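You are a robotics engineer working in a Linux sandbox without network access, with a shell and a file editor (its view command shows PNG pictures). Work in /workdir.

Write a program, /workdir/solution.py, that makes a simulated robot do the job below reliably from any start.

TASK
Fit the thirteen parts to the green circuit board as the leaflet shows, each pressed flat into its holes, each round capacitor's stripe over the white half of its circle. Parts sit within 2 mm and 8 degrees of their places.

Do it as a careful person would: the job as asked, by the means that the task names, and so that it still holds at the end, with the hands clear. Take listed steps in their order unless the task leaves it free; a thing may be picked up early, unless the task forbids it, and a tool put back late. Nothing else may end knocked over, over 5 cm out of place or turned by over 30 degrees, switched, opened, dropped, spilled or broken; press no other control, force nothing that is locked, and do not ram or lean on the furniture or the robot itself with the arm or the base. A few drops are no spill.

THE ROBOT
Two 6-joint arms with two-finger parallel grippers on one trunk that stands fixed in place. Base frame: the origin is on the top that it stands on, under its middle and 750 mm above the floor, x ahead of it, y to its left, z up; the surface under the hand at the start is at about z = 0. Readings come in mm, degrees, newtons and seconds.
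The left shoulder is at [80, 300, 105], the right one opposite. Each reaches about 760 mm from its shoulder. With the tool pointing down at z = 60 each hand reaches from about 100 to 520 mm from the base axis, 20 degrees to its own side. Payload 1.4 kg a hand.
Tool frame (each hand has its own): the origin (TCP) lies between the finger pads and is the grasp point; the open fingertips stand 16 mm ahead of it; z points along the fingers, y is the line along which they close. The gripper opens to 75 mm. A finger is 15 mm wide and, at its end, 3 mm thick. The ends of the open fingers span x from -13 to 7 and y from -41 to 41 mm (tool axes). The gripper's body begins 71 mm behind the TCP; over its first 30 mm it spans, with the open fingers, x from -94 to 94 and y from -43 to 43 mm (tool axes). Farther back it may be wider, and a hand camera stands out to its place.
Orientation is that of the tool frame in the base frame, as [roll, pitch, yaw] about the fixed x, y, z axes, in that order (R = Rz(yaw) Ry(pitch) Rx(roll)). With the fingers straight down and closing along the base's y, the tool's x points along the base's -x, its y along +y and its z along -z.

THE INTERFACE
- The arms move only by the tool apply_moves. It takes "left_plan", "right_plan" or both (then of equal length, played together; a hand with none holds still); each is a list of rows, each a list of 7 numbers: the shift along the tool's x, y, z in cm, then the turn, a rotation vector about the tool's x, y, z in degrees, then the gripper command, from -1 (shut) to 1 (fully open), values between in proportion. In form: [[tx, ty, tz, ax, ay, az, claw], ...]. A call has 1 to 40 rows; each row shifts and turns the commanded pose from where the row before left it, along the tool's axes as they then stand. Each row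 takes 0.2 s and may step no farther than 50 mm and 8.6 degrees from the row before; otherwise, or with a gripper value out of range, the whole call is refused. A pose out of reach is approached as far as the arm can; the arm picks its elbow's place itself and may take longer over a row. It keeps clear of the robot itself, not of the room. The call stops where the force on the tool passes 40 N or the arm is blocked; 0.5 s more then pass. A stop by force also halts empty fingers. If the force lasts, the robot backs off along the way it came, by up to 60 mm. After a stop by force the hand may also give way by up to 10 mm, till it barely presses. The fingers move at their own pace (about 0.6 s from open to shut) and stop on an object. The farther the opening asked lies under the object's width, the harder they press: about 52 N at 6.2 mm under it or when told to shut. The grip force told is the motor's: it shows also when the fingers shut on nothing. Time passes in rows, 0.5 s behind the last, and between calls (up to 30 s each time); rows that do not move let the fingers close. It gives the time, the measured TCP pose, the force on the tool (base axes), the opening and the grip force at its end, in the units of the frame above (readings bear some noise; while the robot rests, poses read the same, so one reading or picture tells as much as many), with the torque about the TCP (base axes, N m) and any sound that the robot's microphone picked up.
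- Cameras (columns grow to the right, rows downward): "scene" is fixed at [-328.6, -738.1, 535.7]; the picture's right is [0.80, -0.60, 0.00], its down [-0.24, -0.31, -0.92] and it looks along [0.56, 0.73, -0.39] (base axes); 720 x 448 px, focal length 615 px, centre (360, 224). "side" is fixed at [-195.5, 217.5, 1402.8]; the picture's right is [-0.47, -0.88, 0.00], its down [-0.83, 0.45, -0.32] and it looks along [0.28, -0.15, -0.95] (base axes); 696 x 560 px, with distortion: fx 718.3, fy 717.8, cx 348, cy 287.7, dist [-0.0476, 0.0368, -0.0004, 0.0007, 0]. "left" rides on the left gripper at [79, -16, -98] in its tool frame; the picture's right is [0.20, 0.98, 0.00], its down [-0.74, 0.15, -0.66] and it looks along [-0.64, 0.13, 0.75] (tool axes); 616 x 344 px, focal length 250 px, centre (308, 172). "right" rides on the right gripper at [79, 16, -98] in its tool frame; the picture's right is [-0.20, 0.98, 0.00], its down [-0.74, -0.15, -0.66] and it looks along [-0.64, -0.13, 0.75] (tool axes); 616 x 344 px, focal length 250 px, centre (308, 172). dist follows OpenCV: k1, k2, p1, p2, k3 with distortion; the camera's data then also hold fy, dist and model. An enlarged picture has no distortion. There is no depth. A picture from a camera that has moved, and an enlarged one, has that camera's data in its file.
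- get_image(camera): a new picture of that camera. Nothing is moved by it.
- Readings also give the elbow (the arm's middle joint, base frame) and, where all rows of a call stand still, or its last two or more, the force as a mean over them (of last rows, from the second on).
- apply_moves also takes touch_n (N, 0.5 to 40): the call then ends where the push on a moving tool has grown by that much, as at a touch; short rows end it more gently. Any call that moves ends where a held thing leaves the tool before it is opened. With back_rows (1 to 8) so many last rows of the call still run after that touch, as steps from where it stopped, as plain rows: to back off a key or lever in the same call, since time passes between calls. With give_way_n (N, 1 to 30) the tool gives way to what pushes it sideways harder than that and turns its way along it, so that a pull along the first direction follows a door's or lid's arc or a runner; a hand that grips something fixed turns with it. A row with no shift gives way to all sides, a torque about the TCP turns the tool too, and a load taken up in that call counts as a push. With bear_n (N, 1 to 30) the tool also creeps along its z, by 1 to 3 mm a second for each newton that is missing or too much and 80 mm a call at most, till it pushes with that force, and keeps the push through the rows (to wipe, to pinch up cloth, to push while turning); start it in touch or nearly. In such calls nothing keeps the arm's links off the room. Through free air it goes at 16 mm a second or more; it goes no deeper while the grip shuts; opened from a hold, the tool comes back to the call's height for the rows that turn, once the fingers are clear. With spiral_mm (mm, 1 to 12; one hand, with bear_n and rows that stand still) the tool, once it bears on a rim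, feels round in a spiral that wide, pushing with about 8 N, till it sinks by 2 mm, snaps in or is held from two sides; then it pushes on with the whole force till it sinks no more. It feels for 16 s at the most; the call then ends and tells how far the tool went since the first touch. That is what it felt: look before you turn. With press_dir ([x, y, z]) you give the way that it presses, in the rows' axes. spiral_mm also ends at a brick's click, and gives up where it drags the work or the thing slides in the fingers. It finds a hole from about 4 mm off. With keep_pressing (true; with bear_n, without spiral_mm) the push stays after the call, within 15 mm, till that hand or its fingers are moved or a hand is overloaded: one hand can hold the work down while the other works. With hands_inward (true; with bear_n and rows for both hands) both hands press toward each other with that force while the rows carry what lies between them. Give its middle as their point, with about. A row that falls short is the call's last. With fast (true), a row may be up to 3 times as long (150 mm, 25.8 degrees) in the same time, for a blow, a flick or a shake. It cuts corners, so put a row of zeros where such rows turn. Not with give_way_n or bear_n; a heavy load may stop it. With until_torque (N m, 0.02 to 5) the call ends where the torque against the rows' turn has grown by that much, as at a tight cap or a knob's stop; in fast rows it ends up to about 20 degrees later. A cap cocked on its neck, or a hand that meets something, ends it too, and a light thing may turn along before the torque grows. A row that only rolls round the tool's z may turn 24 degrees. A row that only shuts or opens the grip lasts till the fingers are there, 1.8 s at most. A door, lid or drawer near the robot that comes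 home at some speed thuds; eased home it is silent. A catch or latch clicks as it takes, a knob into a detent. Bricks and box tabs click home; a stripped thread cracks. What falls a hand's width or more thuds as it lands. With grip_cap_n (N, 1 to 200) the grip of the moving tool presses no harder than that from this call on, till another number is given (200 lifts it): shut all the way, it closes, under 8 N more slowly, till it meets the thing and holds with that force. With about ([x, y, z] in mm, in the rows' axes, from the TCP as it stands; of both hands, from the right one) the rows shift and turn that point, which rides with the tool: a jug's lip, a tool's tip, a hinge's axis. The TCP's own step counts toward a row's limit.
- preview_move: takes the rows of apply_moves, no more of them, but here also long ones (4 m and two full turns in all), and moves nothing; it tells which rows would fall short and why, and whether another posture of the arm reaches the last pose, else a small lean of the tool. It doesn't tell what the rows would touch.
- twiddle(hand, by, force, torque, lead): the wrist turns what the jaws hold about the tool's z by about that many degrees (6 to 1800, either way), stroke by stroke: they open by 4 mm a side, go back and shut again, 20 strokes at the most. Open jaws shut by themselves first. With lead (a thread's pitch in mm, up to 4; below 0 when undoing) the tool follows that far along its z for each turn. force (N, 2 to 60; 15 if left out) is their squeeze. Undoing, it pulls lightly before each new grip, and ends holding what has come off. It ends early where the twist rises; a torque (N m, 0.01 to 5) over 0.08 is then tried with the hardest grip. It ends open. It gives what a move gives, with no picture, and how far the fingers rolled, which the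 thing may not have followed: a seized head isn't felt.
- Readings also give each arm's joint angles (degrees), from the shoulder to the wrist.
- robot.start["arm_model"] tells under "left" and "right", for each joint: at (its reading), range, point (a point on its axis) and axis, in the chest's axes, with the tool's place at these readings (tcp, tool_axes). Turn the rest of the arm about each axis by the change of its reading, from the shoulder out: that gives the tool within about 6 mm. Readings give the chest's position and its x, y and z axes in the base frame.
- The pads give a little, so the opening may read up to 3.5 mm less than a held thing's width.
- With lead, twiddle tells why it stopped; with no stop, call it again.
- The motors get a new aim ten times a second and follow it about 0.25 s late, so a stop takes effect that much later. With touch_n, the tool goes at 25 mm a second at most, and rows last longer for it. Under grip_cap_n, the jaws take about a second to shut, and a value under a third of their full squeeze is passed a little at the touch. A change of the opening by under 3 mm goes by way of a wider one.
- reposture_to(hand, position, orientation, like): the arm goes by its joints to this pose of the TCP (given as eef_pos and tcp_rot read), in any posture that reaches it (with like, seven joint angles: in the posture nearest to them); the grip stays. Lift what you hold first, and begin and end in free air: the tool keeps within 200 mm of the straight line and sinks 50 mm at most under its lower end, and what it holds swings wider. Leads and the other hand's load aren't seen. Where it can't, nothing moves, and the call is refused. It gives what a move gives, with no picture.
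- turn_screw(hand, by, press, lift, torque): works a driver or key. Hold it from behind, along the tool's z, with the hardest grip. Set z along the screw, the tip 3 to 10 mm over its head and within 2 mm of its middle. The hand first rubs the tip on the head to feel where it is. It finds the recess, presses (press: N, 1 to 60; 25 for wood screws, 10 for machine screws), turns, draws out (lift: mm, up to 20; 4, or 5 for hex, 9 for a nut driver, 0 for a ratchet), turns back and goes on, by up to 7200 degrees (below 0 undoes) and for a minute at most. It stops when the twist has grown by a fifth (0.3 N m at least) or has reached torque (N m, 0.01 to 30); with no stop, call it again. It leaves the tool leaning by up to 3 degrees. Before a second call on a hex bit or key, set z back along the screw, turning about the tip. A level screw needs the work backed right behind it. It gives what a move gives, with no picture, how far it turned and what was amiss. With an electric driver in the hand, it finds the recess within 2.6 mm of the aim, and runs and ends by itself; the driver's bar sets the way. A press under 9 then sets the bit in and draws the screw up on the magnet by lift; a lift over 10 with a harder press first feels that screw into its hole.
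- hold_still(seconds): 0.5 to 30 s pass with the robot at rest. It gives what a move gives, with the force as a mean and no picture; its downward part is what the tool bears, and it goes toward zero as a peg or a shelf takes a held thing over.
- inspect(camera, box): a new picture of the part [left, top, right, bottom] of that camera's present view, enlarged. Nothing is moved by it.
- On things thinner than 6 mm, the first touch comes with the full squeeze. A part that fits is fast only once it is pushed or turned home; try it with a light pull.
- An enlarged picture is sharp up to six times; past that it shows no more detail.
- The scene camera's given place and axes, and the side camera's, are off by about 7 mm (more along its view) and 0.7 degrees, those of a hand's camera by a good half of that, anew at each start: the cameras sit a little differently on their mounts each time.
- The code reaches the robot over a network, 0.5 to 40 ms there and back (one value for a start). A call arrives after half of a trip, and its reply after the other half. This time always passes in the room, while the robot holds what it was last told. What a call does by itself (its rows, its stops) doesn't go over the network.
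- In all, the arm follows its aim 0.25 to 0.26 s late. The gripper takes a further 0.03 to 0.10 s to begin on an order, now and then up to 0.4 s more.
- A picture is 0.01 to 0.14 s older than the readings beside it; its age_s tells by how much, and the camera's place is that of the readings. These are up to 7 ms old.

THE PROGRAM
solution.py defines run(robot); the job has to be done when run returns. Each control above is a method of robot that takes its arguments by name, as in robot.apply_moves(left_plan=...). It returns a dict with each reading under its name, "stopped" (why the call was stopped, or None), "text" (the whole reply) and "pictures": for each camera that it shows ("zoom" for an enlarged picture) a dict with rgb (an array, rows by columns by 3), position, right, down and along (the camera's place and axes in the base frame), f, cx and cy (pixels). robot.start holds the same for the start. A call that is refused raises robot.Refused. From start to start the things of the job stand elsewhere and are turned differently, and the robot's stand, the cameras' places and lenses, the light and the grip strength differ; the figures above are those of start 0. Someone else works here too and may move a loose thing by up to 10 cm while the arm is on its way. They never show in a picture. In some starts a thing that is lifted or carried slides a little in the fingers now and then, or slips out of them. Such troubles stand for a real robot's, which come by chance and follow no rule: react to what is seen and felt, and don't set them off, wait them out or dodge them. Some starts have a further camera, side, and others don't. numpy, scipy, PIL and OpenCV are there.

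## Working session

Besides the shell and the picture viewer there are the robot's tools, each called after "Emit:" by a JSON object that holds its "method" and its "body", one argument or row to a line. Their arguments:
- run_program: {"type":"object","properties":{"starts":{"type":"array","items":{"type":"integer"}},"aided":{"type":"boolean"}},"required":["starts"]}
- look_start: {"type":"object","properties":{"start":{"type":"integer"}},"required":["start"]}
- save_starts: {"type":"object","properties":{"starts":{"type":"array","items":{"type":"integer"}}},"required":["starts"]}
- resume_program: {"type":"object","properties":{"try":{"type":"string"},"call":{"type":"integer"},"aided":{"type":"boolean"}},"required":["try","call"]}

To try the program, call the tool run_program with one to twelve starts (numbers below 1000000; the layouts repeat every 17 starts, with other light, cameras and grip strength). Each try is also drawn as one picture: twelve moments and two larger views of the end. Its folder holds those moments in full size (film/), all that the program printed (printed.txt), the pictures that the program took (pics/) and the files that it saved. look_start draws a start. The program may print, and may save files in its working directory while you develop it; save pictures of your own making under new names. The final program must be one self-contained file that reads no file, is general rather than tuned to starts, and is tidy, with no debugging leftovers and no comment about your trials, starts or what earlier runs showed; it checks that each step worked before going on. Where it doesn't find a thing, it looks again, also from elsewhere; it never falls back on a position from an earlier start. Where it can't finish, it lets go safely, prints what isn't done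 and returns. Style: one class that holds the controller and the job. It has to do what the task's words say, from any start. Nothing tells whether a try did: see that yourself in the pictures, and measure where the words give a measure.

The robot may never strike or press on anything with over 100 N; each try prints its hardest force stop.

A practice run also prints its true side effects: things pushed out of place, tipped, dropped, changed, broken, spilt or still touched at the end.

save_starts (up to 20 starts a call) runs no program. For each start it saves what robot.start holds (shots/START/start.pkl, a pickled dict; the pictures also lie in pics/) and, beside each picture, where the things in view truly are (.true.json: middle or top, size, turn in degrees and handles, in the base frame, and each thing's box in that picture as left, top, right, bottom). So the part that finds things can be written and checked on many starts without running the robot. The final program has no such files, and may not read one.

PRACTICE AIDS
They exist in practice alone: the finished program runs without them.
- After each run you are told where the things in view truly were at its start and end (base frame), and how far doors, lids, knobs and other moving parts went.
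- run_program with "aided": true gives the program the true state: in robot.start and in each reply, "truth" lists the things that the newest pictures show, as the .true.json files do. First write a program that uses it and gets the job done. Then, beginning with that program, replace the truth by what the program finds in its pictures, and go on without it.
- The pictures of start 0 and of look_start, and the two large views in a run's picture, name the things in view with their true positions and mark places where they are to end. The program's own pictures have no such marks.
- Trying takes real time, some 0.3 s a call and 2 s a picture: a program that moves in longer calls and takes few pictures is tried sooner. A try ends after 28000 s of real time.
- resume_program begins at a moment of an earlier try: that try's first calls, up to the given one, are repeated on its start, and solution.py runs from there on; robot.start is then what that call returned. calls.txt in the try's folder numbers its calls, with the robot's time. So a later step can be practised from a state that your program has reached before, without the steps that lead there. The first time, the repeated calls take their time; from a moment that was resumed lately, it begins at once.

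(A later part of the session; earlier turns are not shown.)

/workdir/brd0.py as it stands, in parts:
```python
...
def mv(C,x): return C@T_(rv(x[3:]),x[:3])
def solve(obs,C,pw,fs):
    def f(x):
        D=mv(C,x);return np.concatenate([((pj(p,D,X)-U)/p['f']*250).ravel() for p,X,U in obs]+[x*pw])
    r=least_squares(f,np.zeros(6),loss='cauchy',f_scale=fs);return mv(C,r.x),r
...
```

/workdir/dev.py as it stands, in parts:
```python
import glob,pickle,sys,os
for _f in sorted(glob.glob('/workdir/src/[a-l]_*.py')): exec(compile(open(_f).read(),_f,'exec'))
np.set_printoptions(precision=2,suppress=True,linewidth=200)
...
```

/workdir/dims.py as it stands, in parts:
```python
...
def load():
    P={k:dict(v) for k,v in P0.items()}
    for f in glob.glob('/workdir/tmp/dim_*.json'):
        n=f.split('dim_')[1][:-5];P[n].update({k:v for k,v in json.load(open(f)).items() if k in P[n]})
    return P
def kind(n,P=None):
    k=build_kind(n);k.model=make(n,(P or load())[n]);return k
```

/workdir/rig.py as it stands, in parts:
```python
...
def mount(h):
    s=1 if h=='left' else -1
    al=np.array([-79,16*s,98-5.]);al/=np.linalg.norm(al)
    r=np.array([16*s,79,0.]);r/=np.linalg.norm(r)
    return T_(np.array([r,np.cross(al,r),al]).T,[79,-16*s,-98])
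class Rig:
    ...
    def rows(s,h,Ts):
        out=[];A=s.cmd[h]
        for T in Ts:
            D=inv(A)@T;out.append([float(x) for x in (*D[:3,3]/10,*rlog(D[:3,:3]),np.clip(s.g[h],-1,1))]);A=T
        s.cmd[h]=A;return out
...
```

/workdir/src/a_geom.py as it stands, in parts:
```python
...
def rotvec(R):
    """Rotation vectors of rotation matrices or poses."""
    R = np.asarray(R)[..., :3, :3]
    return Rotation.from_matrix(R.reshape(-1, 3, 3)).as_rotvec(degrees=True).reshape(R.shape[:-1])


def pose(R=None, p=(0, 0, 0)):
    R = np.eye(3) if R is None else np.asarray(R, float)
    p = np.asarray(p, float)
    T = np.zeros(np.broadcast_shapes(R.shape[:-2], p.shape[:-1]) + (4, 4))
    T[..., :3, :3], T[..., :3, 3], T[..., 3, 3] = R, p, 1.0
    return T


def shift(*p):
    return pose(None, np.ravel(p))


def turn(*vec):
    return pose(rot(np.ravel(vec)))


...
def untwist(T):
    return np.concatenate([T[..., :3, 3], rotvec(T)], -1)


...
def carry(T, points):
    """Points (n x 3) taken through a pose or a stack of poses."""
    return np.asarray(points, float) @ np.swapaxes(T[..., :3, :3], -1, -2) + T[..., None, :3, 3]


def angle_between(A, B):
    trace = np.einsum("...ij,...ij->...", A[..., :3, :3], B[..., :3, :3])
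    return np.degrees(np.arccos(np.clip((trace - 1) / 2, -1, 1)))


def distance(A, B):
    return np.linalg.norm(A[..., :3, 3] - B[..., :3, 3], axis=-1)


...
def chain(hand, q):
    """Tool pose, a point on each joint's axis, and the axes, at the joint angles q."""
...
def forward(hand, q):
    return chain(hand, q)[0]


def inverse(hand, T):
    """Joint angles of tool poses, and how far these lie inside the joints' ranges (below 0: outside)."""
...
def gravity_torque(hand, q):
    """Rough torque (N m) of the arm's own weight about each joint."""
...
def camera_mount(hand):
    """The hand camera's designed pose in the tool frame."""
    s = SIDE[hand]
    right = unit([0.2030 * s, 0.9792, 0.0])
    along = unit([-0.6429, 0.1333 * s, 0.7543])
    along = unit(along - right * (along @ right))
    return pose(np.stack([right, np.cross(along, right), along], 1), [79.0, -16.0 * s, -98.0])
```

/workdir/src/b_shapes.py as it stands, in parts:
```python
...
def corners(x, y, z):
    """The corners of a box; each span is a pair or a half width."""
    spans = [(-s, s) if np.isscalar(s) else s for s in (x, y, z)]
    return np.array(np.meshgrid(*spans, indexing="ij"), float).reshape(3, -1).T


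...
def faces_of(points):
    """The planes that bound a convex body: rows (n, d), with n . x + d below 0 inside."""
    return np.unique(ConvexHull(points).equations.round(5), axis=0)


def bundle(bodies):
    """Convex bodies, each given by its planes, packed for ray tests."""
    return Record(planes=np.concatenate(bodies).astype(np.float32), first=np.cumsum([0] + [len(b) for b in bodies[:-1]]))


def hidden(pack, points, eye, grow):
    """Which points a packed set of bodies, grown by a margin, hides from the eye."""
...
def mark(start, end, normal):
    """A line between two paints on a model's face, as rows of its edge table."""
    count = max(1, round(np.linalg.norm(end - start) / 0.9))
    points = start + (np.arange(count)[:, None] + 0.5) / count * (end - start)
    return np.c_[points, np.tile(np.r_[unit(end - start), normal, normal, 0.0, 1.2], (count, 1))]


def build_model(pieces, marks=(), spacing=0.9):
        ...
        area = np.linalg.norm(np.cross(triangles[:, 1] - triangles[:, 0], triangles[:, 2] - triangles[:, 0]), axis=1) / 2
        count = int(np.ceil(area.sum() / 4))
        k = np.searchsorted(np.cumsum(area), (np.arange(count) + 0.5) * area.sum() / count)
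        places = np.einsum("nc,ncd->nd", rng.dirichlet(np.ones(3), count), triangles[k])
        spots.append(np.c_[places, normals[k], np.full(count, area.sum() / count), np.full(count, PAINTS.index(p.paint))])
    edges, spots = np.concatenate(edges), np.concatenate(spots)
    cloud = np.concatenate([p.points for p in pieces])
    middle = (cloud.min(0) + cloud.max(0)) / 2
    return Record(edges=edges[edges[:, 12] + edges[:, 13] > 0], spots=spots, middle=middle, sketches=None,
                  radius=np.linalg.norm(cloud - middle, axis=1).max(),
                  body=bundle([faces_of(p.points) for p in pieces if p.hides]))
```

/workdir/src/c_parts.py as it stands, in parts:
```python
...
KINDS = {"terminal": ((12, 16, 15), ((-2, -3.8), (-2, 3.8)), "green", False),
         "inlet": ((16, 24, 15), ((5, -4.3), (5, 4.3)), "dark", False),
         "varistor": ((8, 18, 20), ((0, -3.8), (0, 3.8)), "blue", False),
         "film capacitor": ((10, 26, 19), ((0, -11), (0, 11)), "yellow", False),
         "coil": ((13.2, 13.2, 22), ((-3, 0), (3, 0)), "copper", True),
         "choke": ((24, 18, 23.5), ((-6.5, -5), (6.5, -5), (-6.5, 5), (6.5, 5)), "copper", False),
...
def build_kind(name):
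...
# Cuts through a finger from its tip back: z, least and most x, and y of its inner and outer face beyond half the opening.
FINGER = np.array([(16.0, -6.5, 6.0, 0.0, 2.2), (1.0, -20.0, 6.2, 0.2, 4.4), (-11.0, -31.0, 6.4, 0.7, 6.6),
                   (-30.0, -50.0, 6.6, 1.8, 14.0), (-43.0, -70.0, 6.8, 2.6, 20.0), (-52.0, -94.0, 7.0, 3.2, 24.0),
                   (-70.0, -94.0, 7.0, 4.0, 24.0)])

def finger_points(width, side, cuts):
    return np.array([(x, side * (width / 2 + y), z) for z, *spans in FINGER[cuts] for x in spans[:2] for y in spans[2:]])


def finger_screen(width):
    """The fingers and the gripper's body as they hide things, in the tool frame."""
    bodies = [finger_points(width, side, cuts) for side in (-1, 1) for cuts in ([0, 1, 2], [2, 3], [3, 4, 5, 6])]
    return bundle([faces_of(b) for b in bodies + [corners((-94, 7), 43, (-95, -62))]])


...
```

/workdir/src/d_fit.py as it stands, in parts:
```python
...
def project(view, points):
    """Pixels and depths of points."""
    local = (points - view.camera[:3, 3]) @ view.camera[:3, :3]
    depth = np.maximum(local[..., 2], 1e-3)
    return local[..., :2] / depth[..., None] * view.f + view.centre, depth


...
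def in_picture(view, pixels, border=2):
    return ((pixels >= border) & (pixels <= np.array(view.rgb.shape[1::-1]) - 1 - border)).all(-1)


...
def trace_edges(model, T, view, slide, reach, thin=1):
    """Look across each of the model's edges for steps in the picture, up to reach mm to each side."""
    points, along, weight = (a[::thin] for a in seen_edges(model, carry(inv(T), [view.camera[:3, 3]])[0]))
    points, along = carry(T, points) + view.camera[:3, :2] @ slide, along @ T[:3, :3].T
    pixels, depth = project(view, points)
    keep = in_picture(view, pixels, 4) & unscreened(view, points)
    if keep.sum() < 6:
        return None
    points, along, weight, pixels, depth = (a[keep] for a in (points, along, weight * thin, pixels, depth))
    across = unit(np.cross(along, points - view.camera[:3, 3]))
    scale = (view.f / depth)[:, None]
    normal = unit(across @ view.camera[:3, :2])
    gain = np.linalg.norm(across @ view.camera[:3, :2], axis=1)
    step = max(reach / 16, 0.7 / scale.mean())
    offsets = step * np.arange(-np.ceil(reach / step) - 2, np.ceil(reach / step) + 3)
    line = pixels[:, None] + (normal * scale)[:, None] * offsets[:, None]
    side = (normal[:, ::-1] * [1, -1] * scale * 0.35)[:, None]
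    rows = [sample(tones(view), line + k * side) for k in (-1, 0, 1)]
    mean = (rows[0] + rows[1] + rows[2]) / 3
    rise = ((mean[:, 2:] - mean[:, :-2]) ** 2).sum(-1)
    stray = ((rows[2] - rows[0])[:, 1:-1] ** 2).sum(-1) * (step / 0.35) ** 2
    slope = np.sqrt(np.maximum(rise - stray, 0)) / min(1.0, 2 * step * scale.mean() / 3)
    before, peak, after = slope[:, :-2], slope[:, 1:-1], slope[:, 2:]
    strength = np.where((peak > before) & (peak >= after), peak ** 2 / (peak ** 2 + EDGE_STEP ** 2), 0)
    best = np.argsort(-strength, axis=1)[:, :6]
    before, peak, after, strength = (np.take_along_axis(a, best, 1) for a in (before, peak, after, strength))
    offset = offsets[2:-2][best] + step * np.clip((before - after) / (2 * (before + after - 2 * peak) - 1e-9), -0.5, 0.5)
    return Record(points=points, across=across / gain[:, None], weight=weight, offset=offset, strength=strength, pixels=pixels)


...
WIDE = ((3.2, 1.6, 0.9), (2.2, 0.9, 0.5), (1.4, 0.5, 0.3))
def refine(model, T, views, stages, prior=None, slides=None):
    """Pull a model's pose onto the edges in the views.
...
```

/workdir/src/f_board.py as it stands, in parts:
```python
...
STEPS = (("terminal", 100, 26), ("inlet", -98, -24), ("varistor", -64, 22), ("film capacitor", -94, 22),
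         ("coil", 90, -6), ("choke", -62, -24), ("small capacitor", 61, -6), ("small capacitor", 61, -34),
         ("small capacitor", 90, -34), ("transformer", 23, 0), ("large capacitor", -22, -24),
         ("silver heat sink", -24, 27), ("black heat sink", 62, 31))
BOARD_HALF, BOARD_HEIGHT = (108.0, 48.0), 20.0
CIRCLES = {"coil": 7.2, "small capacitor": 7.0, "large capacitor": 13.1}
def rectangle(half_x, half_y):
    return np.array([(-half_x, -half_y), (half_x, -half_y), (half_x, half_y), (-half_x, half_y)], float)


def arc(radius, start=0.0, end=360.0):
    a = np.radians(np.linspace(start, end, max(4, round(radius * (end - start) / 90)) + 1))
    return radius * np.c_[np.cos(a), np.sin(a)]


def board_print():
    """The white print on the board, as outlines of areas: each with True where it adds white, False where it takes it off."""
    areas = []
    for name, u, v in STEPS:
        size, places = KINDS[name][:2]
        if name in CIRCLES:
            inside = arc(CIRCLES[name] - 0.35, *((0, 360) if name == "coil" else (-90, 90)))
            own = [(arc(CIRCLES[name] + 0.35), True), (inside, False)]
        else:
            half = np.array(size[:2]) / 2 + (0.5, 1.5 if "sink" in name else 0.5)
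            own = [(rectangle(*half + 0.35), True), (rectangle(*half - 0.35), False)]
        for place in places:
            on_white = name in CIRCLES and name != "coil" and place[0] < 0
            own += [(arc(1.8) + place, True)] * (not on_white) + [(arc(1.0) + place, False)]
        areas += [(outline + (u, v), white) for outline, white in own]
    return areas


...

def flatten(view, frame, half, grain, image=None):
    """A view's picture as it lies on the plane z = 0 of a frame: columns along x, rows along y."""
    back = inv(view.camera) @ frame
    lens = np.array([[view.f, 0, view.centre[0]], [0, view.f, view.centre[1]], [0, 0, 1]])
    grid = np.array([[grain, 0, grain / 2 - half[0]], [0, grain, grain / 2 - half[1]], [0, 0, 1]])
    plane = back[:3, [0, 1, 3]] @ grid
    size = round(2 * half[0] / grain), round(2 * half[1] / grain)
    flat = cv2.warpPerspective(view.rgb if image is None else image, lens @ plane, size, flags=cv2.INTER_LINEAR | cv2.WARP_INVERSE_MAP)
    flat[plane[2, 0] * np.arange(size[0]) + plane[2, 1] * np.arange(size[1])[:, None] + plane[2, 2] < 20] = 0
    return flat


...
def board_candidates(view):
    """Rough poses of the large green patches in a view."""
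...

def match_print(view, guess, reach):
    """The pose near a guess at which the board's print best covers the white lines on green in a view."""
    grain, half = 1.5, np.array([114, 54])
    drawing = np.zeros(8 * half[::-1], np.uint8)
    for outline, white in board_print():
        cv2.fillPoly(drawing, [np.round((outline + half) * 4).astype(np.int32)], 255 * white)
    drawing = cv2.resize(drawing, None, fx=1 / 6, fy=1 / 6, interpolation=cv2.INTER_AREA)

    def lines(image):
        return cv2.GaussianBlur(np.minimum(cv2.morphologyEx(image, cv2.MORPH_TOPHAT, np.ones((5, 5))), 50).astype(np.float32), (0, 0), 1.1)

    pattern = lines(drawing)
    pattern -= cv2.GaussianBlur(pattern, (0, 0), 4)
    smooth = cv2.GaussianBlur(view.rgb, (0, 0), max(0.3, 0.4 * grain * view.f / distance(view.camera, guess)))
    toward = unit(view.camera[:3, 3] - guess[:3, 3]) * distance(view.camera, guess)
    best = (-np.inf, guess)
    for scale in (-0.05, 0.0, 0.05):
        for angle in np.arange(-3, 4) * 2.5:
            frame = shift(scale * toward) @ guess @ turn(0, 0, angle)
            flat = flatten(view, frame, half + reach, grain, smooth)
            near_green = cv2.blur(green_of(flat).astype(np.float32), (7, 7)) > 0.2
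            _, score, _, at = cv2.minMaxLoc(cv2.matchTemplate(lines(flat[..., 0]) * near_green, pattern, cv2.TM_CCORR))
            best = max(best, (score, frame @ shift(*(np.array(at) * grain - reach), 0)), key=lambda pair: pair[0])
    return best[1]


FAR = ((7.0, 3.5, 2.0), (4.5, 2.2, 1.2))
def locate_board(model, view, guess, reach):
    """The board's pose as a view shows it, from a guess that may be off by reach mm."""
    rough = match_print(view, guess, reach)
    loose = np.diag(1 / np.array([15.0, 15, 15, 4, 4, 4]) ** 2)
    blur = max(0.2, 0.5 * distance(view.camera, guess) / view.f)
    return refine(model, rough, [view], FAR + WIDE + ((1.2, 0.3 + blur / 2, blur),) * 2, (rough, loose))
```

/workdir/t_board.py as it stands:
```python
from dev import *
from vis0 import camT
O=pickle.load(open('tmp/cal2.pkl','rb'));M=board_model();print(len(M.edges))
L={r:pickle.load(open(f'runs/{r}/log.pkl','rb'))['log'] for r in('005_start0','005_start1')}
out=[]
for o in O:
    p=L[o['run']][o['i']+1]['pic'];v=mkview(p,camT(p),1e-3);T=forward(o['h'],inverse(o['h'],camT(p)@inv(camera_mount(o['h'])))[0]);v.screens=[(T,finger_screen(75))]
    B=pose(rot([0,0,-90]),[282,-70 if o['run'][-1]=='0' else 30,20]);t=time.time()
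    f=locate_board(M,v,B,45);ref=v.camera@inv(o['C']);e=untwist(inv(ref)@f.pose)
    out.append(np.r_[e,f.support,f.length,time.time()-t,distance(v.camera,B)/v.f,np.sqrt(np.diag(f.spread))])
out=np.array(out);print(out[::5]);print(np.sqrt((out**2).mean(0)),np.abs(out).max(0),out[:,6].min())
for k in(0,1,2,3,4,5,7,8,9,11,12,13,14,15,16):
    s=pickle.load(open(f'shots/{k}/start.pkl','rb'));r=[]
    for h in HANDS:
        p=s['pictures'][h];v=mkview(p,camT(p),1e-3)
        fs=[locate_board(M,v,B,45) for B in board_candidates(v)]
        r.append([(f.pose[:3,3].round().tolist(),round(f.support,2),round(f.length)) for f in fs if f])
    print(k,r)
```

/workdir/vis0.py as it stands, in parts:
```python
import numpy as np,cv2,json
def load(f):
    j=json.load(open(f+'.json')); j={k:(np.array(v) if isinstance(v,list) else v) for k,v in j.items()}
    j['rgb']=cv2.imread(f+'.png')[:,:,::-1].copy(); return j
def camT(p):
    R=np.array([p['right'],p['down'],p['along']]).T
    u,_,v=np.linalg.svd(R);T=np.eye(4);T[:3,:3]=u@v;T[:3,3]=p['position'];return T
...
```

```bash
cd /workdir; export OMP_NUM_THREADS=1; python3 - <<'E'
import re
s=open('src/d_fit.py').read()
old=s[s.index("    mean = (rows[0] + rows[1] + rows[2]) / 3"):s.index("    before, peak, after = slope[:, :-2]")]
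new='''    mean = (rows[0] + rows[1] + rows[2]) / 3
    if model.line_width:
        lag = max(1, round(max(model.line_width, 2 / scale.mean()) / step))
        light = np.pad(mean[..., 0] + mean[..., 1], ((0, 0), (lag - 1, lag - 1)), "edge")
        one, two = light[:, lag:-lag] - light[:, :-2 * lag], light[:, lag:-lag] - light[:, 2 * lag:]
        slope = np.maximum(np.minimum(one + two, 5 * np.minimum(one, two)), 0) / 6
    else:
        rise = ((mean[:, 2:] - mean[:, :-2]) ** 2).sum(-1)
        stray = ((rows[2] - rows[0])[:, 1:-1] ** 2).sum(-1) * (step / 0.35) ** 2
        slope = np.sqrt(np.maximum(rise - stray, 0)) / min(1.0, 2 * step * scale.mean() / 3)
'''
s=s.replace(old,new).replace('''"""Look across each of the model's edges for steps in the picture, up to reach mm to each side."""''','''"""Look across each of the model's edges, up to reach mm to each side, for steps or white lines in the picture."""''')
open('src/d_fit.py','w').write(s)
s=open('src/b_shapes.py').read()
s=s.replace("middle=middle, sketches=None,","middle=middle, sketches=None, line_width=0.0,")
open('src/b_shapes.py','w').write(s)
s=open('src/f_board.py').read()
old=s[s.index("def board_print():"):s.index("def flatten(")]
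new='''def board_lines():
    """The white lines on the board, as pairs of end points."""
    strokes = []
    for name, u, v in STEPS:
        size, places = KINDS[name][:2]
        if name == "coil":
            own = [arc(CIRCLES[name])]
        elif name in CIRCLES:
            own, places = [arc(CIRCLES[name], -84, 84)], places[1:]
        else:
            own = [rectangle(size[0] / 2 + 0.5, size[1] / 2 + (1.5 if "sink" in name else 0.5))[[0, 1, 2, 3, 0]]]
        strokes += [stroke + (u, v) for stroke in own + [arc(1.4) + place for place in places]]
    ends = np.concatenate([np.stack([stroke[:-1], stroke[1:]], 1) for stroke in strokes])
    return np.pad(ends, ((0, 0), (0, 0), (0, 1)))


def board_model():
    lines = board_lines()
    return Record(edges=np.concatenate([mark(*ends, UP) for ends in lines]), middle=np.zeros(3), lines=lines, line_width=0.8,
                  body=bundle([faces_of(corners(*BOARD_HALF, (-1.6, -0.1)))]))


'''
s=s.replace(old,new).replace("max(4, round(radius * (end - start) / 90)) + 1","round(radius ** 0.6 * (end - start) / 40) + 1")
s=s.replace('''    for outline, white in board_print():
        cv2.fillPoly(drawing, [np.round((outline + half) * 4).astype(np.int32)], 255 * white)
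''','''    cv2.polylines(drawing, np.round((model.lines[..., :2] + half) * 4).astype(np.int32), False, 255, 2)
''').replace("def match_print(view,","def match_print(model, view,").replace("match_print(view, guess, reach)","match_print(model, view, guess, reach)")
s=s.replace('''    blur = max(0.2, 0.5 * distance(view.camera, guess) / view.f)
    return refine(model, rough, [view], FAR + WIDE + ((1.2, 0.3 + blur / 2, blur),) * 2, (rough, loose))''','''    blur = max(0.15, 0.35 * distance(view.camera, guess) / view.f)
    return refine(model, rough, [view], FAR + WIDE + ((1.5, 2 * blur, blur),) * 2, (rough, loose))''')
open('src/f_board.py','w').write(s)
s=open('t_board.py').read();s=s[:s.index("for k in(0,1,2")].replace("print(out[::5])","print(out[::12])");open('t_board.py','w').write(s)
E
python3 t_board.py
```

```text
1296
[[  -0.     -0.02   -0.18    0.4    -0.01   -0.      0.7  1020.67    0.07    0.43    0.02    0.02    0.09    0.08    0.16    0.02]
 [  -0.01   -0.01   -0.12    0.24   -0.04   -0.      0.7   881.41    0.06    0.43    0.02    0.03    0.09    0.14    0.26    0.02]
 [   0.01    0.04   -0.25    0.21   -0.05   -0.01    0.72  831.94    0.07    0.39    0.04    0.04    0.17    0.1     0.14    0.03]
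 [  -0.09    0.01   -0.35    0.26   -0.01    0.      0.74  713.3     0.06    0.42    0.05    0.03    0.28    0.17    0.19    0.04]
 [   0.     -0.02   -0.09    0.1     0.16   -0.04    0.74  834.45    0.06    0.42    0.03    0.02    0.09    0.09    0.12    0.03]
 [   0.07   -0.06   -0.17    0.02    0.03    0.01    0.85  596.26    0.06    0.43    0.07    0.07    0.1     0.08    0.09    0.05]
 [  -0.03    0.07   -0.23   -0.01   -0.12   -0.05    0.83  864.      0.07    0.39    0.04    0.02    0.15    0.1     0.14    0.03]
 [  -0.03    0.07   -0.24    0.05   -0.04   -0.01    0.81 1027.94    0.07    0.46    0.02    0.03    0.06    0.06    0.11    0.02]
 [  -0.03   -0.      0.23   -0.07   -0.27   -0.02    0.67  731.95    0.07    0.42    0.04    0.03    0.23    0.17    0.14    0.03]
 [  -0.06    0.04   -0.05   -0.12   -0.05   -0.02    0.63  977.12    0.07    0.44    0.05    0.06    0.11    0.06    0.08    0.03]]
[  0.06   0.07   0.21   0.18   0.12   0.04   0.73 870.92   0.07   0.43   0.04   0.04   0.16   0.13   0.17   0.03] [   0.19    0.28    0.63    0.54    0.49    0.19    0.85 1314.89    0.09    0.52    0.11    0.14    0.64    0.46    0.46    0.06] 0.5572652706114554
```

```bash
cd /workdir; export OMP_NUM_THREADS=1; cat fing2.py | head -40; cat mont.py; sed -n 1,200p runs/010_start2/calls.txt | head -8; ls runs
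```

```text
from dev import *
import dev
D=pickle.load(open('runs/010_start2/log.pkl','rb'));L=[l for l in D['log'] if l['tag'][0]=='ownz' and l['tag'][1]>-1]
S=[[l['cam'],l['read'][l['cam']+'_gripper_width'],mkview(l['pic'],camera_mount(l['cam']),.01),np.eye(4)] for l in L]
info=np.diag([1/25.]*3+[1/.3**2]*3)
def ev(st,keep):
    tot=0;M={}
    for s in S:
        m=M.setdefault(s[1],None) or finger_model(s[1]);M[s[1]]=m;f=refine(m,s[3],[s[2]],st,(np.eye(4),info));tot+=f.support
        if keep:s[3]=f.pose
    return tot/len(S)
def show():
    for s in S: print(s[0],s[1],carry(s[3],[[0,0,12]])[0]-[0,0,12],rotvec(s[3]))
print(ev(((5,2.5,1.5),)+WIDE+FINE,True));show()
for it in range(2):
  for i in range(4):
    for j in range(5):
        if (i,j) in((0,0),(0,2),(0,3),(3,0),(1,0)):continue
        v0=dev.FINGER[i,j];r=[]
        for d in(0,-.6,-.3,-.15,.15,.3,.6):
            dev.FINGER[i,j]=v0+d;r.append((ev(((.8,.2,.13),),False)+.001*(d==0),d))
        dev.FINGER[i,j]=v0+max(r)[1];ev(FINE,True)
  print(ev(FINE,True));print(dev.FINGER[:4])
show()
import sys,cv2,numpy as np
def mont(files,out,cols=2,w=None):
    ims=[cv2.imread(f) if isinstance(f,str) else f for f in files]
    if w: ims=[cv2.resize(i,(w,int(i.shape[0]*w/i.shape[1])),interpolation=cv2.INTER_AREA if i.shape[1]>w else cv2.INTER_CUBIC) for i in ims]
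    H=max(i.shape[0] for i in ims);W=max(i.shape[1] for i in ims)
    rows=(len(ims)+cols-1)//cols
    o=np.zeros((rows*H,cols*W,3),np.uint8)
    for k,i in enumerate(ims):
        o[k//cols*H:k//cols*H+i.shape[0],k%cols*W:k%cols*W+i.shape[1]]=i
        if isinstance(files[k],str): cv2.putText(o,files[k].split('/')[-1][:-4],(k%cols*W+3,k//cols*H+14),0,0.5,(0,255,255),1)
    cv2.imwrite(out,o)
if __name__=='__main__':
    mont(sys.argv[4:],sys.argv[1],int(sys.argv[2]),int(sys.argv[3]) or None)
1 1.7 s apply_moves
2 3.5 s apply_moves
3 5.2 s apply_moves
4 5.2 s get_image
5 5.2 s inspect
6 7.1 s apply_moves
7 7.2 s get_image
8 7.2 s inspect
002_start1
003_start0
004_start0
005_start0
005_start1
006_start0
007_start0
007_start1
007_start2
008_start0
008_start1
008_start2
009_start0
010_start2
```

```bash
cd /workdir; export OMP_NUM_THREADS=1
python3 - <<'E'
s=open('src/c_parts.py').read()
a=s.index("FINGER = np.array(");b=s.index("def finger_points")
s=s[:a]+'''FINGER = np.array([(16.0, -5.9, 6.0, 0.0, 1.7), (1.0, -20.0, 6.3, 0.05, 4.4), (-12.2, -30.4, 6.4, 0.7, 6.6),
                   (-30.0, -48.8, 6.6, 1.8, 14.0), (-43.0, -70.0, 6.8, 2.6, 20.0), (-52.0, -94.0, 7.0, 3.2, 24.0),
                   (-70.0, -94.0, 7.0, 4.0, 24.0)])
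OPEN = 75.0


'''+s[b:]
open('src/c_parts.py','w').write(s)
E
cat > src/g_space.py <<'E'


# ---------------------------------------------------------------- room for the arms

def block(frame, x, y, z, is_round=False):
    """An obstacle: a box, or a cylinder along z, over spans in a frame."""
    points = corners(x, y, z)
    return Record(pose=frame @ shift(points.mean(0)), half=np.ptp(points, axis=0) / 2, round=is_round)


def gaps(balls, blocks, horizon=40.0):
    """The least distance of each set of balls (..., n, 4) from the blocks, up to a horizon."""
    flat = balls.reshape(-1, 4).astype(np.float32)
    least = np.full(len(flat), horizon, np.float32)
    for b in blocks:
        centre, reach = b.pose[:3, 3].astype(np.float32), (np.abs(b.pose[:3, :3]) @ b.half + horizon).astype(np.float32)
        k = np.flatnonzero(np.abs(flat[:, 2] - centre[2]) - flat[:, 3] < reach[2])
        for axis in (1, 0):
            k = k[np.abs(flat[k, axis] - centre[axis]) - flat[k, 3] < reach[axis]]
        local = np.abs((flat[k, :3] - centre) @ b.pose[:3, :3].astype(np.float32))
        if b.round:
            local[:, 0], local[:, 1] = np.hypot(local[:, 0], local[:, 1]), -1e3
        out = local - b.half
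        outside = np.linalg.norm(np.maximum(out, 0), axis=1) + np.minimum(out.max(1), 0)
        least[k] = np.minimum(least[k], outside - flat[k, 3])
    return least.reshape(balls.shape[:-1]).min(-1)


def place_balls(T, balls):
    centres = carry(T, balls[:, :3])
    return np.concatenate([centres, np.broadcast_to(balls[:, 3:], centres.shape[:-1] + (1,))], -1)


def ball_gaps(one, two):
    """The least distance between two sets of balls."""
    a, b = one[..., :3].astype(np.float32), two[..., :3].astype(np.float32)
    squares = (a * a).sum(-1)[..., :, None] + (b * b).sum(-1)[..., None, :] - 2 * a @ np.swapaxes(b, -1, -2)
    return (np.sqrt(np.maximum(squares, 0)) - one[..., :, None, 3] - two[..., None, :, 3]).min((-1, -2))


def finger_skin(width):
    """Points all over the fingers, densest at their tips, as balls without size."""
    rows = []
    for z in (16, 13, 10, 6.5, 3, -1, -6, -12, -18, -24, -31, -38, -45, -52):
        low, high, inner, outer = (np.interp(-z, -FINGER[:, 0], FINGER[:, k]) for k in range(1, 5))
        for x in np.linspace(low, high, int((high - low) / (4 + 0.2 * (16 - z))) + 2):
            rows += [(x, side * (width / 2 + y), z, 0.0) for side in (-1, 1) for y in (inner, outer)]
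    return np.array(rows)


def finger_balls(width):
    """A few balls that cover the fingers."""
    cover = ((0, 1, 11, 8), (-7, 2, 0, 14), (-6, 5, -18, 15), (-26, 5, -20, 14), (-8, 10, -44, 19), (-38, 10, -44, 21), (-74, 12, -58, 21))
    return np.array([(x, side * (width / 2 + y), z, r) for side in (-1, 1) for x, y, z, r in cover])


def hand_balls(hand):
    """Balls that cover the gripper's body, its camera and the wrist, in the tool frame."""
    camera = camera_mount(hand)[:3, 3] + (6, 0, -5)
    balls = [(x, y, -80, 20) for x in (-76, -44, -11) for y in (-26, 0, 26)]
    balls += [(-44, 0, z, r) for z, r in ((-105, 36), (-135, 36), (-166, 44))] + [(*camera, 22)]
    return np.array(balls + [(*(camera + t * ((-44, 0, -135) - camera)), 15) for t in (0.22, 0.42, 0.62)], float)


def arm_balls(hand, q, tool_balls):
    """Balls that cover an arm and its hand at joint angles."""
    T, points, _ = chain(hand, q)
    shoulder, elbow, pitch, wrist = (points[..., k, :] for k in (1, 2, 3, 4))
    links = [(shoulder + t * (elbow - shoulder), 48) for t in (0.35, 0.6, 0.8, 1.0)]
    links += [(elbow + t * (pitch - elbow), r) for t, r in ((0.2, 62), (0.42, 56), (0.62, 48), (0.82, 42), (1.0, 44))]
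    links += [((pitch + wrist) / 2, 42)]
    balls = np.stack([np.concatenate([centre, np.full(centre.shape[:-1] + (1,), r)], -1) for centre, r in links], -2)
    return np.concatenate([balls, place_balls(T, tool_balls)], -2)


def stand_blocks():
    """The bench and the robot's own feet."""
    blocks = [block(np.eye(4), 2000, 2000, (-200, 0)), block(np.eye(4), 56, 56, (0, 70), True), block(np.eye(4), 40, 40, (70, 700), True)]
    for hand in HANDS:
        foot = shift(BASE_X, SIDE[hand] * BASE_Y, 0)
        blocks += [block(foot, 38, 102, (0, 8)), block(foot, 42, 42, (0, 60), True), block(foot, 62, 62, (60, 150), True)]
    return blocks


def joint_path(hand, corners_q, pace=1.0):
    """Joint angles along straight joint moves, in steps that fit a row."""
    path = []
    for a, b in zip(corners_q, corners_q[1:]):
        T = forward(hand, np.linspace(a, b, 13))
        strides = np.maximum(distance(T[:-1], T[1:]) / 42, angle_between(T[:-1], T[1:]) / 7.5)
        path.append(np.linspace(a, b, int(12 * strides.max() / pace) + 2)[1:])
    return np.concatenate(path)
E
cat > src/h_errors.py <<'E'


# ---------------------------------------------------------------- how the arms differ from their readings

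PLAY = np.array([0.19, 0.05, 0.03, 0.10, 0.11, 0.08])
ERROR_SPREAD = np.r_[1.2, 0.6, 0.8, 2.5, 1.5, 1.5, 0.01, 0.1, 0.15, 0.4, 0.4, 0.3]


def true_joints(hand, errors, q, slack):
    """Where joints truly are: each has an offset, bends under its load, and has play toward the side that drags it."""
    return q + errors[:6] + errors[6:] * gravity_torque(hand, q) + PLAY * slack


def friction_lag(hand, q):
    """How far each moving joint trails its command."""
    return np.array([0.3, 0.2, 0.2, 0.8, 0.85, 0.9]) + np.array([0, 0.15, 0.18, 0, 0, 0]) * np.abs(gravity_torque(hand, q))
E
cat > src/m_control.py <<'E'


class Trouble(Exception):
    """A step did not go as meant."""


class BoardFitter:
    """The controller of both arms, and the job."""

    def __init__(self, robot):
        self.robot = robot
        self.reply = robot.start
        self.rng = np.random.default_rng(0)
        self.aim = {hand: self.reading(hand) for hand in HANDS}
        self.width = {hand: OPEN for hand in HANDS}
        self.mount = {hand: camera_mount(hand) for hand in HANDS}
        self.errors = {hand: np.zeros(12) for hand in HANDS}
        self.white = {hand: np.ones(3) for hand in HANDS}
        self.held = {hand: None for hand in HANDS}
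        self.kinds = {name: build_kind(name) for name in KINDS}
        self.print_model = board_model()
        self.board = None
        self.sightings = []
        self.parts = []
        self.fixed = stand_blocks()
        self.unexplored = [block(np.eye(4), (130, 900), 2000, (0, 45)), block(np.eye(4), (385, 900), 2000, (0, 75)),
                           block(shift(380, 0, 0) @ turn(0, 18, 0), (0, 300), 2000, (0, 290))]

    # ------------------------------------------------------------ readings

    def reading(self, hand):
        R = Rotation.from_euler("xyz", self.reply[hand + "_tcp_rot"], degrees=True).as_matrix()
        return pose(R, self.reply[hand + "_eef_pos"])

    def opening(self, hand):
        return float(self.reply[hand + "_gripper_width"])

    def joints(self, hand):
        return inverse(hand, self.reading(hand))[0]

    def aimed_joints(self, hand):
        return inverse(hand, self.aim[hand])[0]

    def slack(self, hand, q):
        return np.clip((q - self.aimed_joints(hand)) / 0.15, -1, 1)

    def true_q(self, hand):
        q = self.joints(hand)
        return true_joints(hand, self.errors[hand], q, self.slack(hand, q))

    def tool(self, hand):
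        """The tool's true pose."""
        return forward(hand, self.true_q(hand))

    def motor_joints(self, hand, q, slack=0.0):
        """The readings at which the joints truly stand at q."""
        return 2 * q - true_joints(hand, self.errors[hand], 2 * q - true_joints(hand, self.errors[hand], q, slack), slack) \
            + (q - true_joints(hand, self.errors[hand], q, slack))

    def solve(self, hand, T):
        """True joint angles for tool poses, and the room that their readings have within the joints' ranges."""
        q, room = inverse(hand, T)
        motor = self.motor_joints(hand, q)
        return q, np.minimum(room + 3, np.minimum(motor - JOINT_LOW, JOINT_HIGH - motor).min(-1))

    # ------------------------------------------------------------ pictures

    def look(self, hand, target=None, span=None):
        """A view from a hand's camera; with a target, enlarged to show so many mm around it from top to bottom."""
        if target is None:
            picture = self.robot.get_image(camera=hand)["pictures"][hand]
        else:
            whole = self.virtual_view(hand, self.tool(hand))
            pixel, depth = project(whole, np.asarray(target, float))
            size = np.array(whole.rgb.shape[1::-1])
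            half = size / 2 * np.clip(span * whole.f / depth / size[1], 1 / 6, 1)
            middle = np.clip(pixel + 0.5, half, size - half)
            picture = self.robot.inspect(camera=hand, box=np.r_[middle - half, middle + half].round(2).tolist())["pictures"]["zoom"]
        axes = np.stack([picture[name] for name in ("right", "down", "along")], 1)
        q = inverse(hand, pose(rot(rotvec(axes)), picture["position"]) @ inv(camera_mount(hand)))[0]
        view = Record(rgb=picture["rgb"], f=picture["f"], centre=np.array([picture["cx"], picture["cy"]]) - 0.5, tones=None,
                      hand=hand, q=q, slack=self.slack(hand, q), fingers=finger_screen(self.opening(hand)), doubt=1e-3)
        return self.place_view(view)

    def place_view(self, view):
        """Set a view's camera by what is now known of the arm's errors."""
        view.tool = forward(view.hand, true_joints(view.hand, self.errors[view.hand], view.q, view.slack))
        view.camera, view.screens, view.white = view.tool @ self.mount[view.hand], [(view.tool, view.fingers)], self.white[view.hand]
        return view

    def virtual_view(self, hand, T):
        """The whole view that a hand's camera has at a tool pose."""
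        picture = self.robot.start["pictures"][hand]
        return Record(rgb=picture["rgb"], f=picture["f"], centre=np.array([picture["cx"], picture["cy"]]) - 0.5, camera=T @ self.mount[hand])

    def shown(self, hand, T, points, border=12):
        """Which points a hand's camera shows, clear of its own fingers, from each of many tool poses."""
        view = self.virtual_view(hand, np.eye(4))
        local = carry(inv(T), points)
        pixels, depth = project(view, local)
        behind = hidden(finger_screen(self.width[hand]), local.reshape(-1, 3), view.camera[:3, 3], 3.0).reshape(depth.shape)
        return in_picture(view, pixels, border) & (depth > 50) & ~behind

    # ------------------------------------------------------------ moves

    def play(self, hand, aims, **options):
        """Send commanded poses as rows, with the hand's wanted opening."""
        claw = float(np.clip(2 * self.width[hand] / OPEN - 1, -1, 1))
        for first in range(0, len(aims), 40):
            poses = np.concatenate([[self.aim[hand]], aims[first:first + 40]])
            steps = untwist(inv(poses[:-1]) @ poses[1:]) / [10, 10, 10, 1, 1, 1]
            self.reply = self.robot.apply_moves(**{hand + "_plan": [row + [claw] for row in steps.tolist()]}, **options)
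            self.aim[hand] = poses[-1]
            if self.reply["stopped"]:
                break
        return self.reply["stopped"]

    def play_joints(self, hand, path, still=1, **options):
        """Command motor angles, through the corners of a path."""
        path = joint_path(hand, [self.aimed_joints(hand), *path])
        return self.play(hand, forward(hand, np.r_[path, [path[-1]] * still] if still else path), **options)

    def wait(self, hand, rows=1, **options):
        return self.play(hand, np.array([self.aim[hand]] * rows), **options)

    def tool_balls(self, hand, width=None):
        balls = [finger_balls(self.width[hand] if width is None else width), hand_balls(hand)]
        part = self.held[hand]
        if part:
            balls.append([(*carry(part.grip, [part.kind.model.middle])[0], part.kind.model.radius)])
        return np.concatenate(balls)

    def blocks(self, without=None):
        return self.fixed + self.unexplored + [p.block for p in self.parts if p.block and p is not without]

    def clearance(self, hand, q, other_q=None):
        """How far an arm at true joint angles stays from the room and from the other arm."""
        balls = arm_balls(hand, q, self.tool_balls(hand))
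        other = OTHER[hand]
        theirs = arm_balls(other, self.true_q(other) if other_q is None else other_q, self.tool_balls(other))
        itself = ball_gaps(balls[..., :3, :], balls[..., 9:, :])
        return np.minimum(np.minimum(gaps(balls[..., 3:, :], self.blocks()), itself + 10), ball_gaps(balls, theirs))

    def route(self, hand, start, goal, margin=14.0):
        """Corners of a free path between true joint angles, or None."""
        first, last = np.minimum(self.clearance(hand, np.array([start, goal])) - 1, margin)

        def free(way):
            path = np.r_[[start], joint_path(hand, way, 0.5)]
            T = forward(hand, path)
            near = [distance(T, T[k]) + 2 * angle_between(T, T[k]) for k in (0, -1)]
            wanted = np.minimum(np.minimum(first + 0.12 * near[0], last + 0.12 * near[1]), margin)
            return (self.clearance(hand, path) >= wanted).all()

        if free([start, goal]):
            return [goal]
        ends = forward(hand, np.array([start, goal]))
        for spread in (0.3, 0.6, 1.0, 1.6):
            lifts = self.rng.normal(size=(60, 1, 3)) * 50 * spread + self.rng.normal(size=(60, 2, 3)) * 25 * spread + np.array([-25, 0, 70]) * spread
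            q, room = inverse(hand, pose(None, lifts) @ ends)
            q[..., 3] = np.minimum(q[..., 3], JOINT_HIGH[3] - 8)
            middle = (start + goal) / 2 + self.rng.normal(size=(60, 6)) * np.array([12, 15, 15, 25, 20, 25]) * spread + np.array([0, -12, 0, -10, 0, 0]) * spread
            ways = [[m] for m in middle] + [list(pair) for pair, r in zip(q, room) if r.min() > -60]
            ways = [way for way in ways if (np.array(way) > JOINT_LOW + 5).all() and (np.array(way) < JOINT_HIGH - 5).all()]
            ways.sort(key=lambda way: np.abs(np.diff([start, *way, goal], axis=0)).max(1).sum())
            for way in ways:
                if self.clearance(hand, np.array(way)).min() > margin and free([start, *way, goal]):
                    return way + [goal]
        return None

    def travel(self, hand, goal, still=1):
        """Go through free air to true joint angles."""
        way = self.route(hand, self.true_q(hand), goal)
        if way is None:
            raise Trouble(f"no free way for the {hand} arm")
        if self.play_joints(hand, self.motor_joints(hand, np.array(way)), still):
            raise Trouble(f"the {hand} arm was stopped on its way")
E
python3 - <<'E'
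s=open('/workdir/src/m_control.py').read()
a=s.index("        return 2 * q - true_joints(hand, self.errors[hand], 2 * q");b=s.index("    def solve(")
s=s[:a]+'''        return q - self.errors[hand][:6] - self.errors[hand][6:] * gravity_torque(hand, q) - PLAY * slack

'''+s[b:]
open('/workdir/src/m_control.py','w').write(s)
E
cat > build.py <<'E'
import glob,sys
s=''.join(open(f).read() for f in sorted(glob.glob('/workdir/src/[a-z]_*.py')))
for f in sys.argv[1:]: s+='\n\n'+open(f).read()
open('/workdir/solution.py','w').write(s);compile(s,'solution.py','exec');print(s.count('\n'),'lines')
E
sed -i "s#src/\[a-l\]_#src/[a-z]_#" dev.py
cat > x_cal.py <<'E'
import pickle
np.set_printoptions(precision=2,suppress=True,linewidth=200)
def slim(v): return Record(**{k:x for k,x in vars(v).items() if k not in('tones','screens','fingers')})
class Dev(BoardFitter):
    def postures(s,hand,n):
        q=s.rng.uniform([-85,-50,20,-60,25,-108],[110,75,165,80,155,108],(n,6));return q[s.clearance(hand,q)>20]
def run(robot):
    c=Dev(robot);out=dict(fing=[],views=[])
    rest={h:inverse(h,pose(rot([0,0,SIDE[h]*20])@TOOL_DOWN@rot([0,-20,0]),[215,350*SIDE[h],190]))[0] for h in HANDS}
    best=None
    for h in HANDS:
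        c.play_joints(h,[inverse(h,pose(TOOL_DOWN,[260,300*SIDE[h],140]))[0]],0)
        c.travel(h,rest[h])
    for h in HANDS:
        for y in(-50,150,350) if h=='left' else(50,-150):
            if best and best.support>.5:break
            q=c.postures(h,3000);T=forward(h,q);P=corners(60,130,0.)[::2]+[283,y,20];ok=c.shown(h,T,P).sum(1)
            cam=T@c.mount[h];d=np.linalg.norm(cam[:,:3,3]-[283,y,20],axis=1);el=(cam[:,2,3]-20)/d
            k=np.argmax(ok+2*el-abs(d-300)/200);c.travel(h,q[k]);v=c.look(h)
            for B in board_candidates(v):
                f=locate_board(c.print_model,v,B,45)
                if f:
                    z=c.look(h,f.pose[:3,3],190);f=locate_board(c.print_model,z,f.pose,12)
                    if f: print(h,y,f.pose[:3,3],f.support)
                    if f and(best is None or f.support>best.support):best=f
        c.travel(h,rest[h])
    B=best.pose;B=pose(rot([0,0,np.degrees(np.arctan2(B[1,0],B[0,0]))]),[*B[:2,3],20]);out['B']=B
    P=carry(B,[(u,v,0) for _,u,v in STEPS])
    for h in HANDS:
        q=c.postures(h,12000);T=forward(h,q);cam=T@c.mount[h];d=distance(cam,B);ok=(c.shown(h,T,P,20).mean(1)>.75)&(d<560)&((cam[:,2,3]-20)/d>.4);q=q[ok];print(h,len(q))
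        if len(q)<5:continue
        Z=q/[20,20,25,30,30,45];ch=[0];m=np.full(len(q),1e9)
        for i in range(min(33,len(q)-1)):m=np.minimum(m,np.linalg.norm(Z-Z[ch[-1]],axis=1));ch.append(np.argmax(m))
        todo=list(q[ch])
        while todo:
            g=todo.pop(np.argmin([np.abs(x-c.true_q(h)).max() for x in todo]))
            try:c.travel(h,g)
            except Trouble as e: print(e,c.reply['stopped']);continue
            v=c.look(h,B[:3,3],200);v.cmd=c.aimed_joints(h);v.reply={k:x for k,x in c.reply.items() if k not in('pictures','truth')};out['views'].append(slim(v))
            if len(todo)%6==0:
                v=c.look(h,carry(c.tool(h),[[0,0,4]])[0],72);v.width=c.opening(h);out['fing'].append(slim(v))
        c.travel(h,rest[h])
    pickle.dump(out,open('cal.pkl','wb'))
E
python3 build.py x_cal.py; python3 - <<'E'
from dev import *
class R: start=pickle.load(open('/workdir/shots/0/start.pkl','rb'))
t=time.time();c=BoardFitter(R);print(time.time()-t)
for h in HANDS:
    q,r=inverse(h,pose(rot([0,0,SIDE[h]*20])@TOOL_DOWN@rot([0,-20,0]),[215,350*SIDE[h],190]));print(q,r,c.clearance(h,q),c.clearance(h,c.true_q(h)));print(forward(h,q))
    q0=inverse(h,pose(TOOL_DOWN,[260,300*SIDE[h],140]));print(q0,c.clearance(h,q0[0]))
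    t=time.time();q=c.rng.uniform([-85,-50,20,-60,25,-108],[110,75,165,80,155,108],(12000,6));q=q[c.clearance(h,q)>20];print(len(q),time.time()-t)
    t=time.time();print([len(c.route(h,q[i],q[i+1]) or []) for i in range(30)],time.time()-t)
E
```

```text
1207 lines
0.06956005096435547
[-17.66 -29.74 110.97  78.78  90.8    2.2 ] 9.221115940069737 40.0 -53.470436096191406
[[ -0.88  -0.34   0.32 215.  ]
 [ -0.32   0.94   0.12 350.  ]
 [ -0.34  -0.    -0.94 190.  ]
 [  0.     0.     0.     1.  ]]
(array([ -0.  ,  -6.07, 106.93,  79.14,  90.  ,   0.  ]), np.float64(8.856568395031701)) 40.0
5147 0.41698336601257324
[1, 1, 1, 1, 1, 1, 1, 1, 1, 1, 1, 2, 2, 1, 1, 1, 2, 1, 2, 2, 1, 1, 1, 1, 1, 1, 1, 1, 1, 1] 0.9247539043426514
[-17.66 -29.74 110.97  78.78  90.8    2.2 ] 9.221115940069737 40.0 -52.50544738769531
[[  -0.88    0.34    0.32  215.  ]
 [   0.32    0.94   -0.12 -350.  ]
 [  -0.34    0.     -0.94  190.  ]
 [   0.      0.      0.      1.  ]]
(array([  0.  ,  -6.07, 106.93,  79.14,  90.  ,  -0.  ]), np.float64(8.856568395031701)) 40.0
5175 0.17095565795898438
[1, 1, 1, 1, 1, 1, 1, 1, 1, 1, 2, 1, 1, 1, 1, 1, 1, 1, 1, 1, 1, 1, 1, 1, 1, 1, 2, 1, 1, 2] 0.5449297428131104
```

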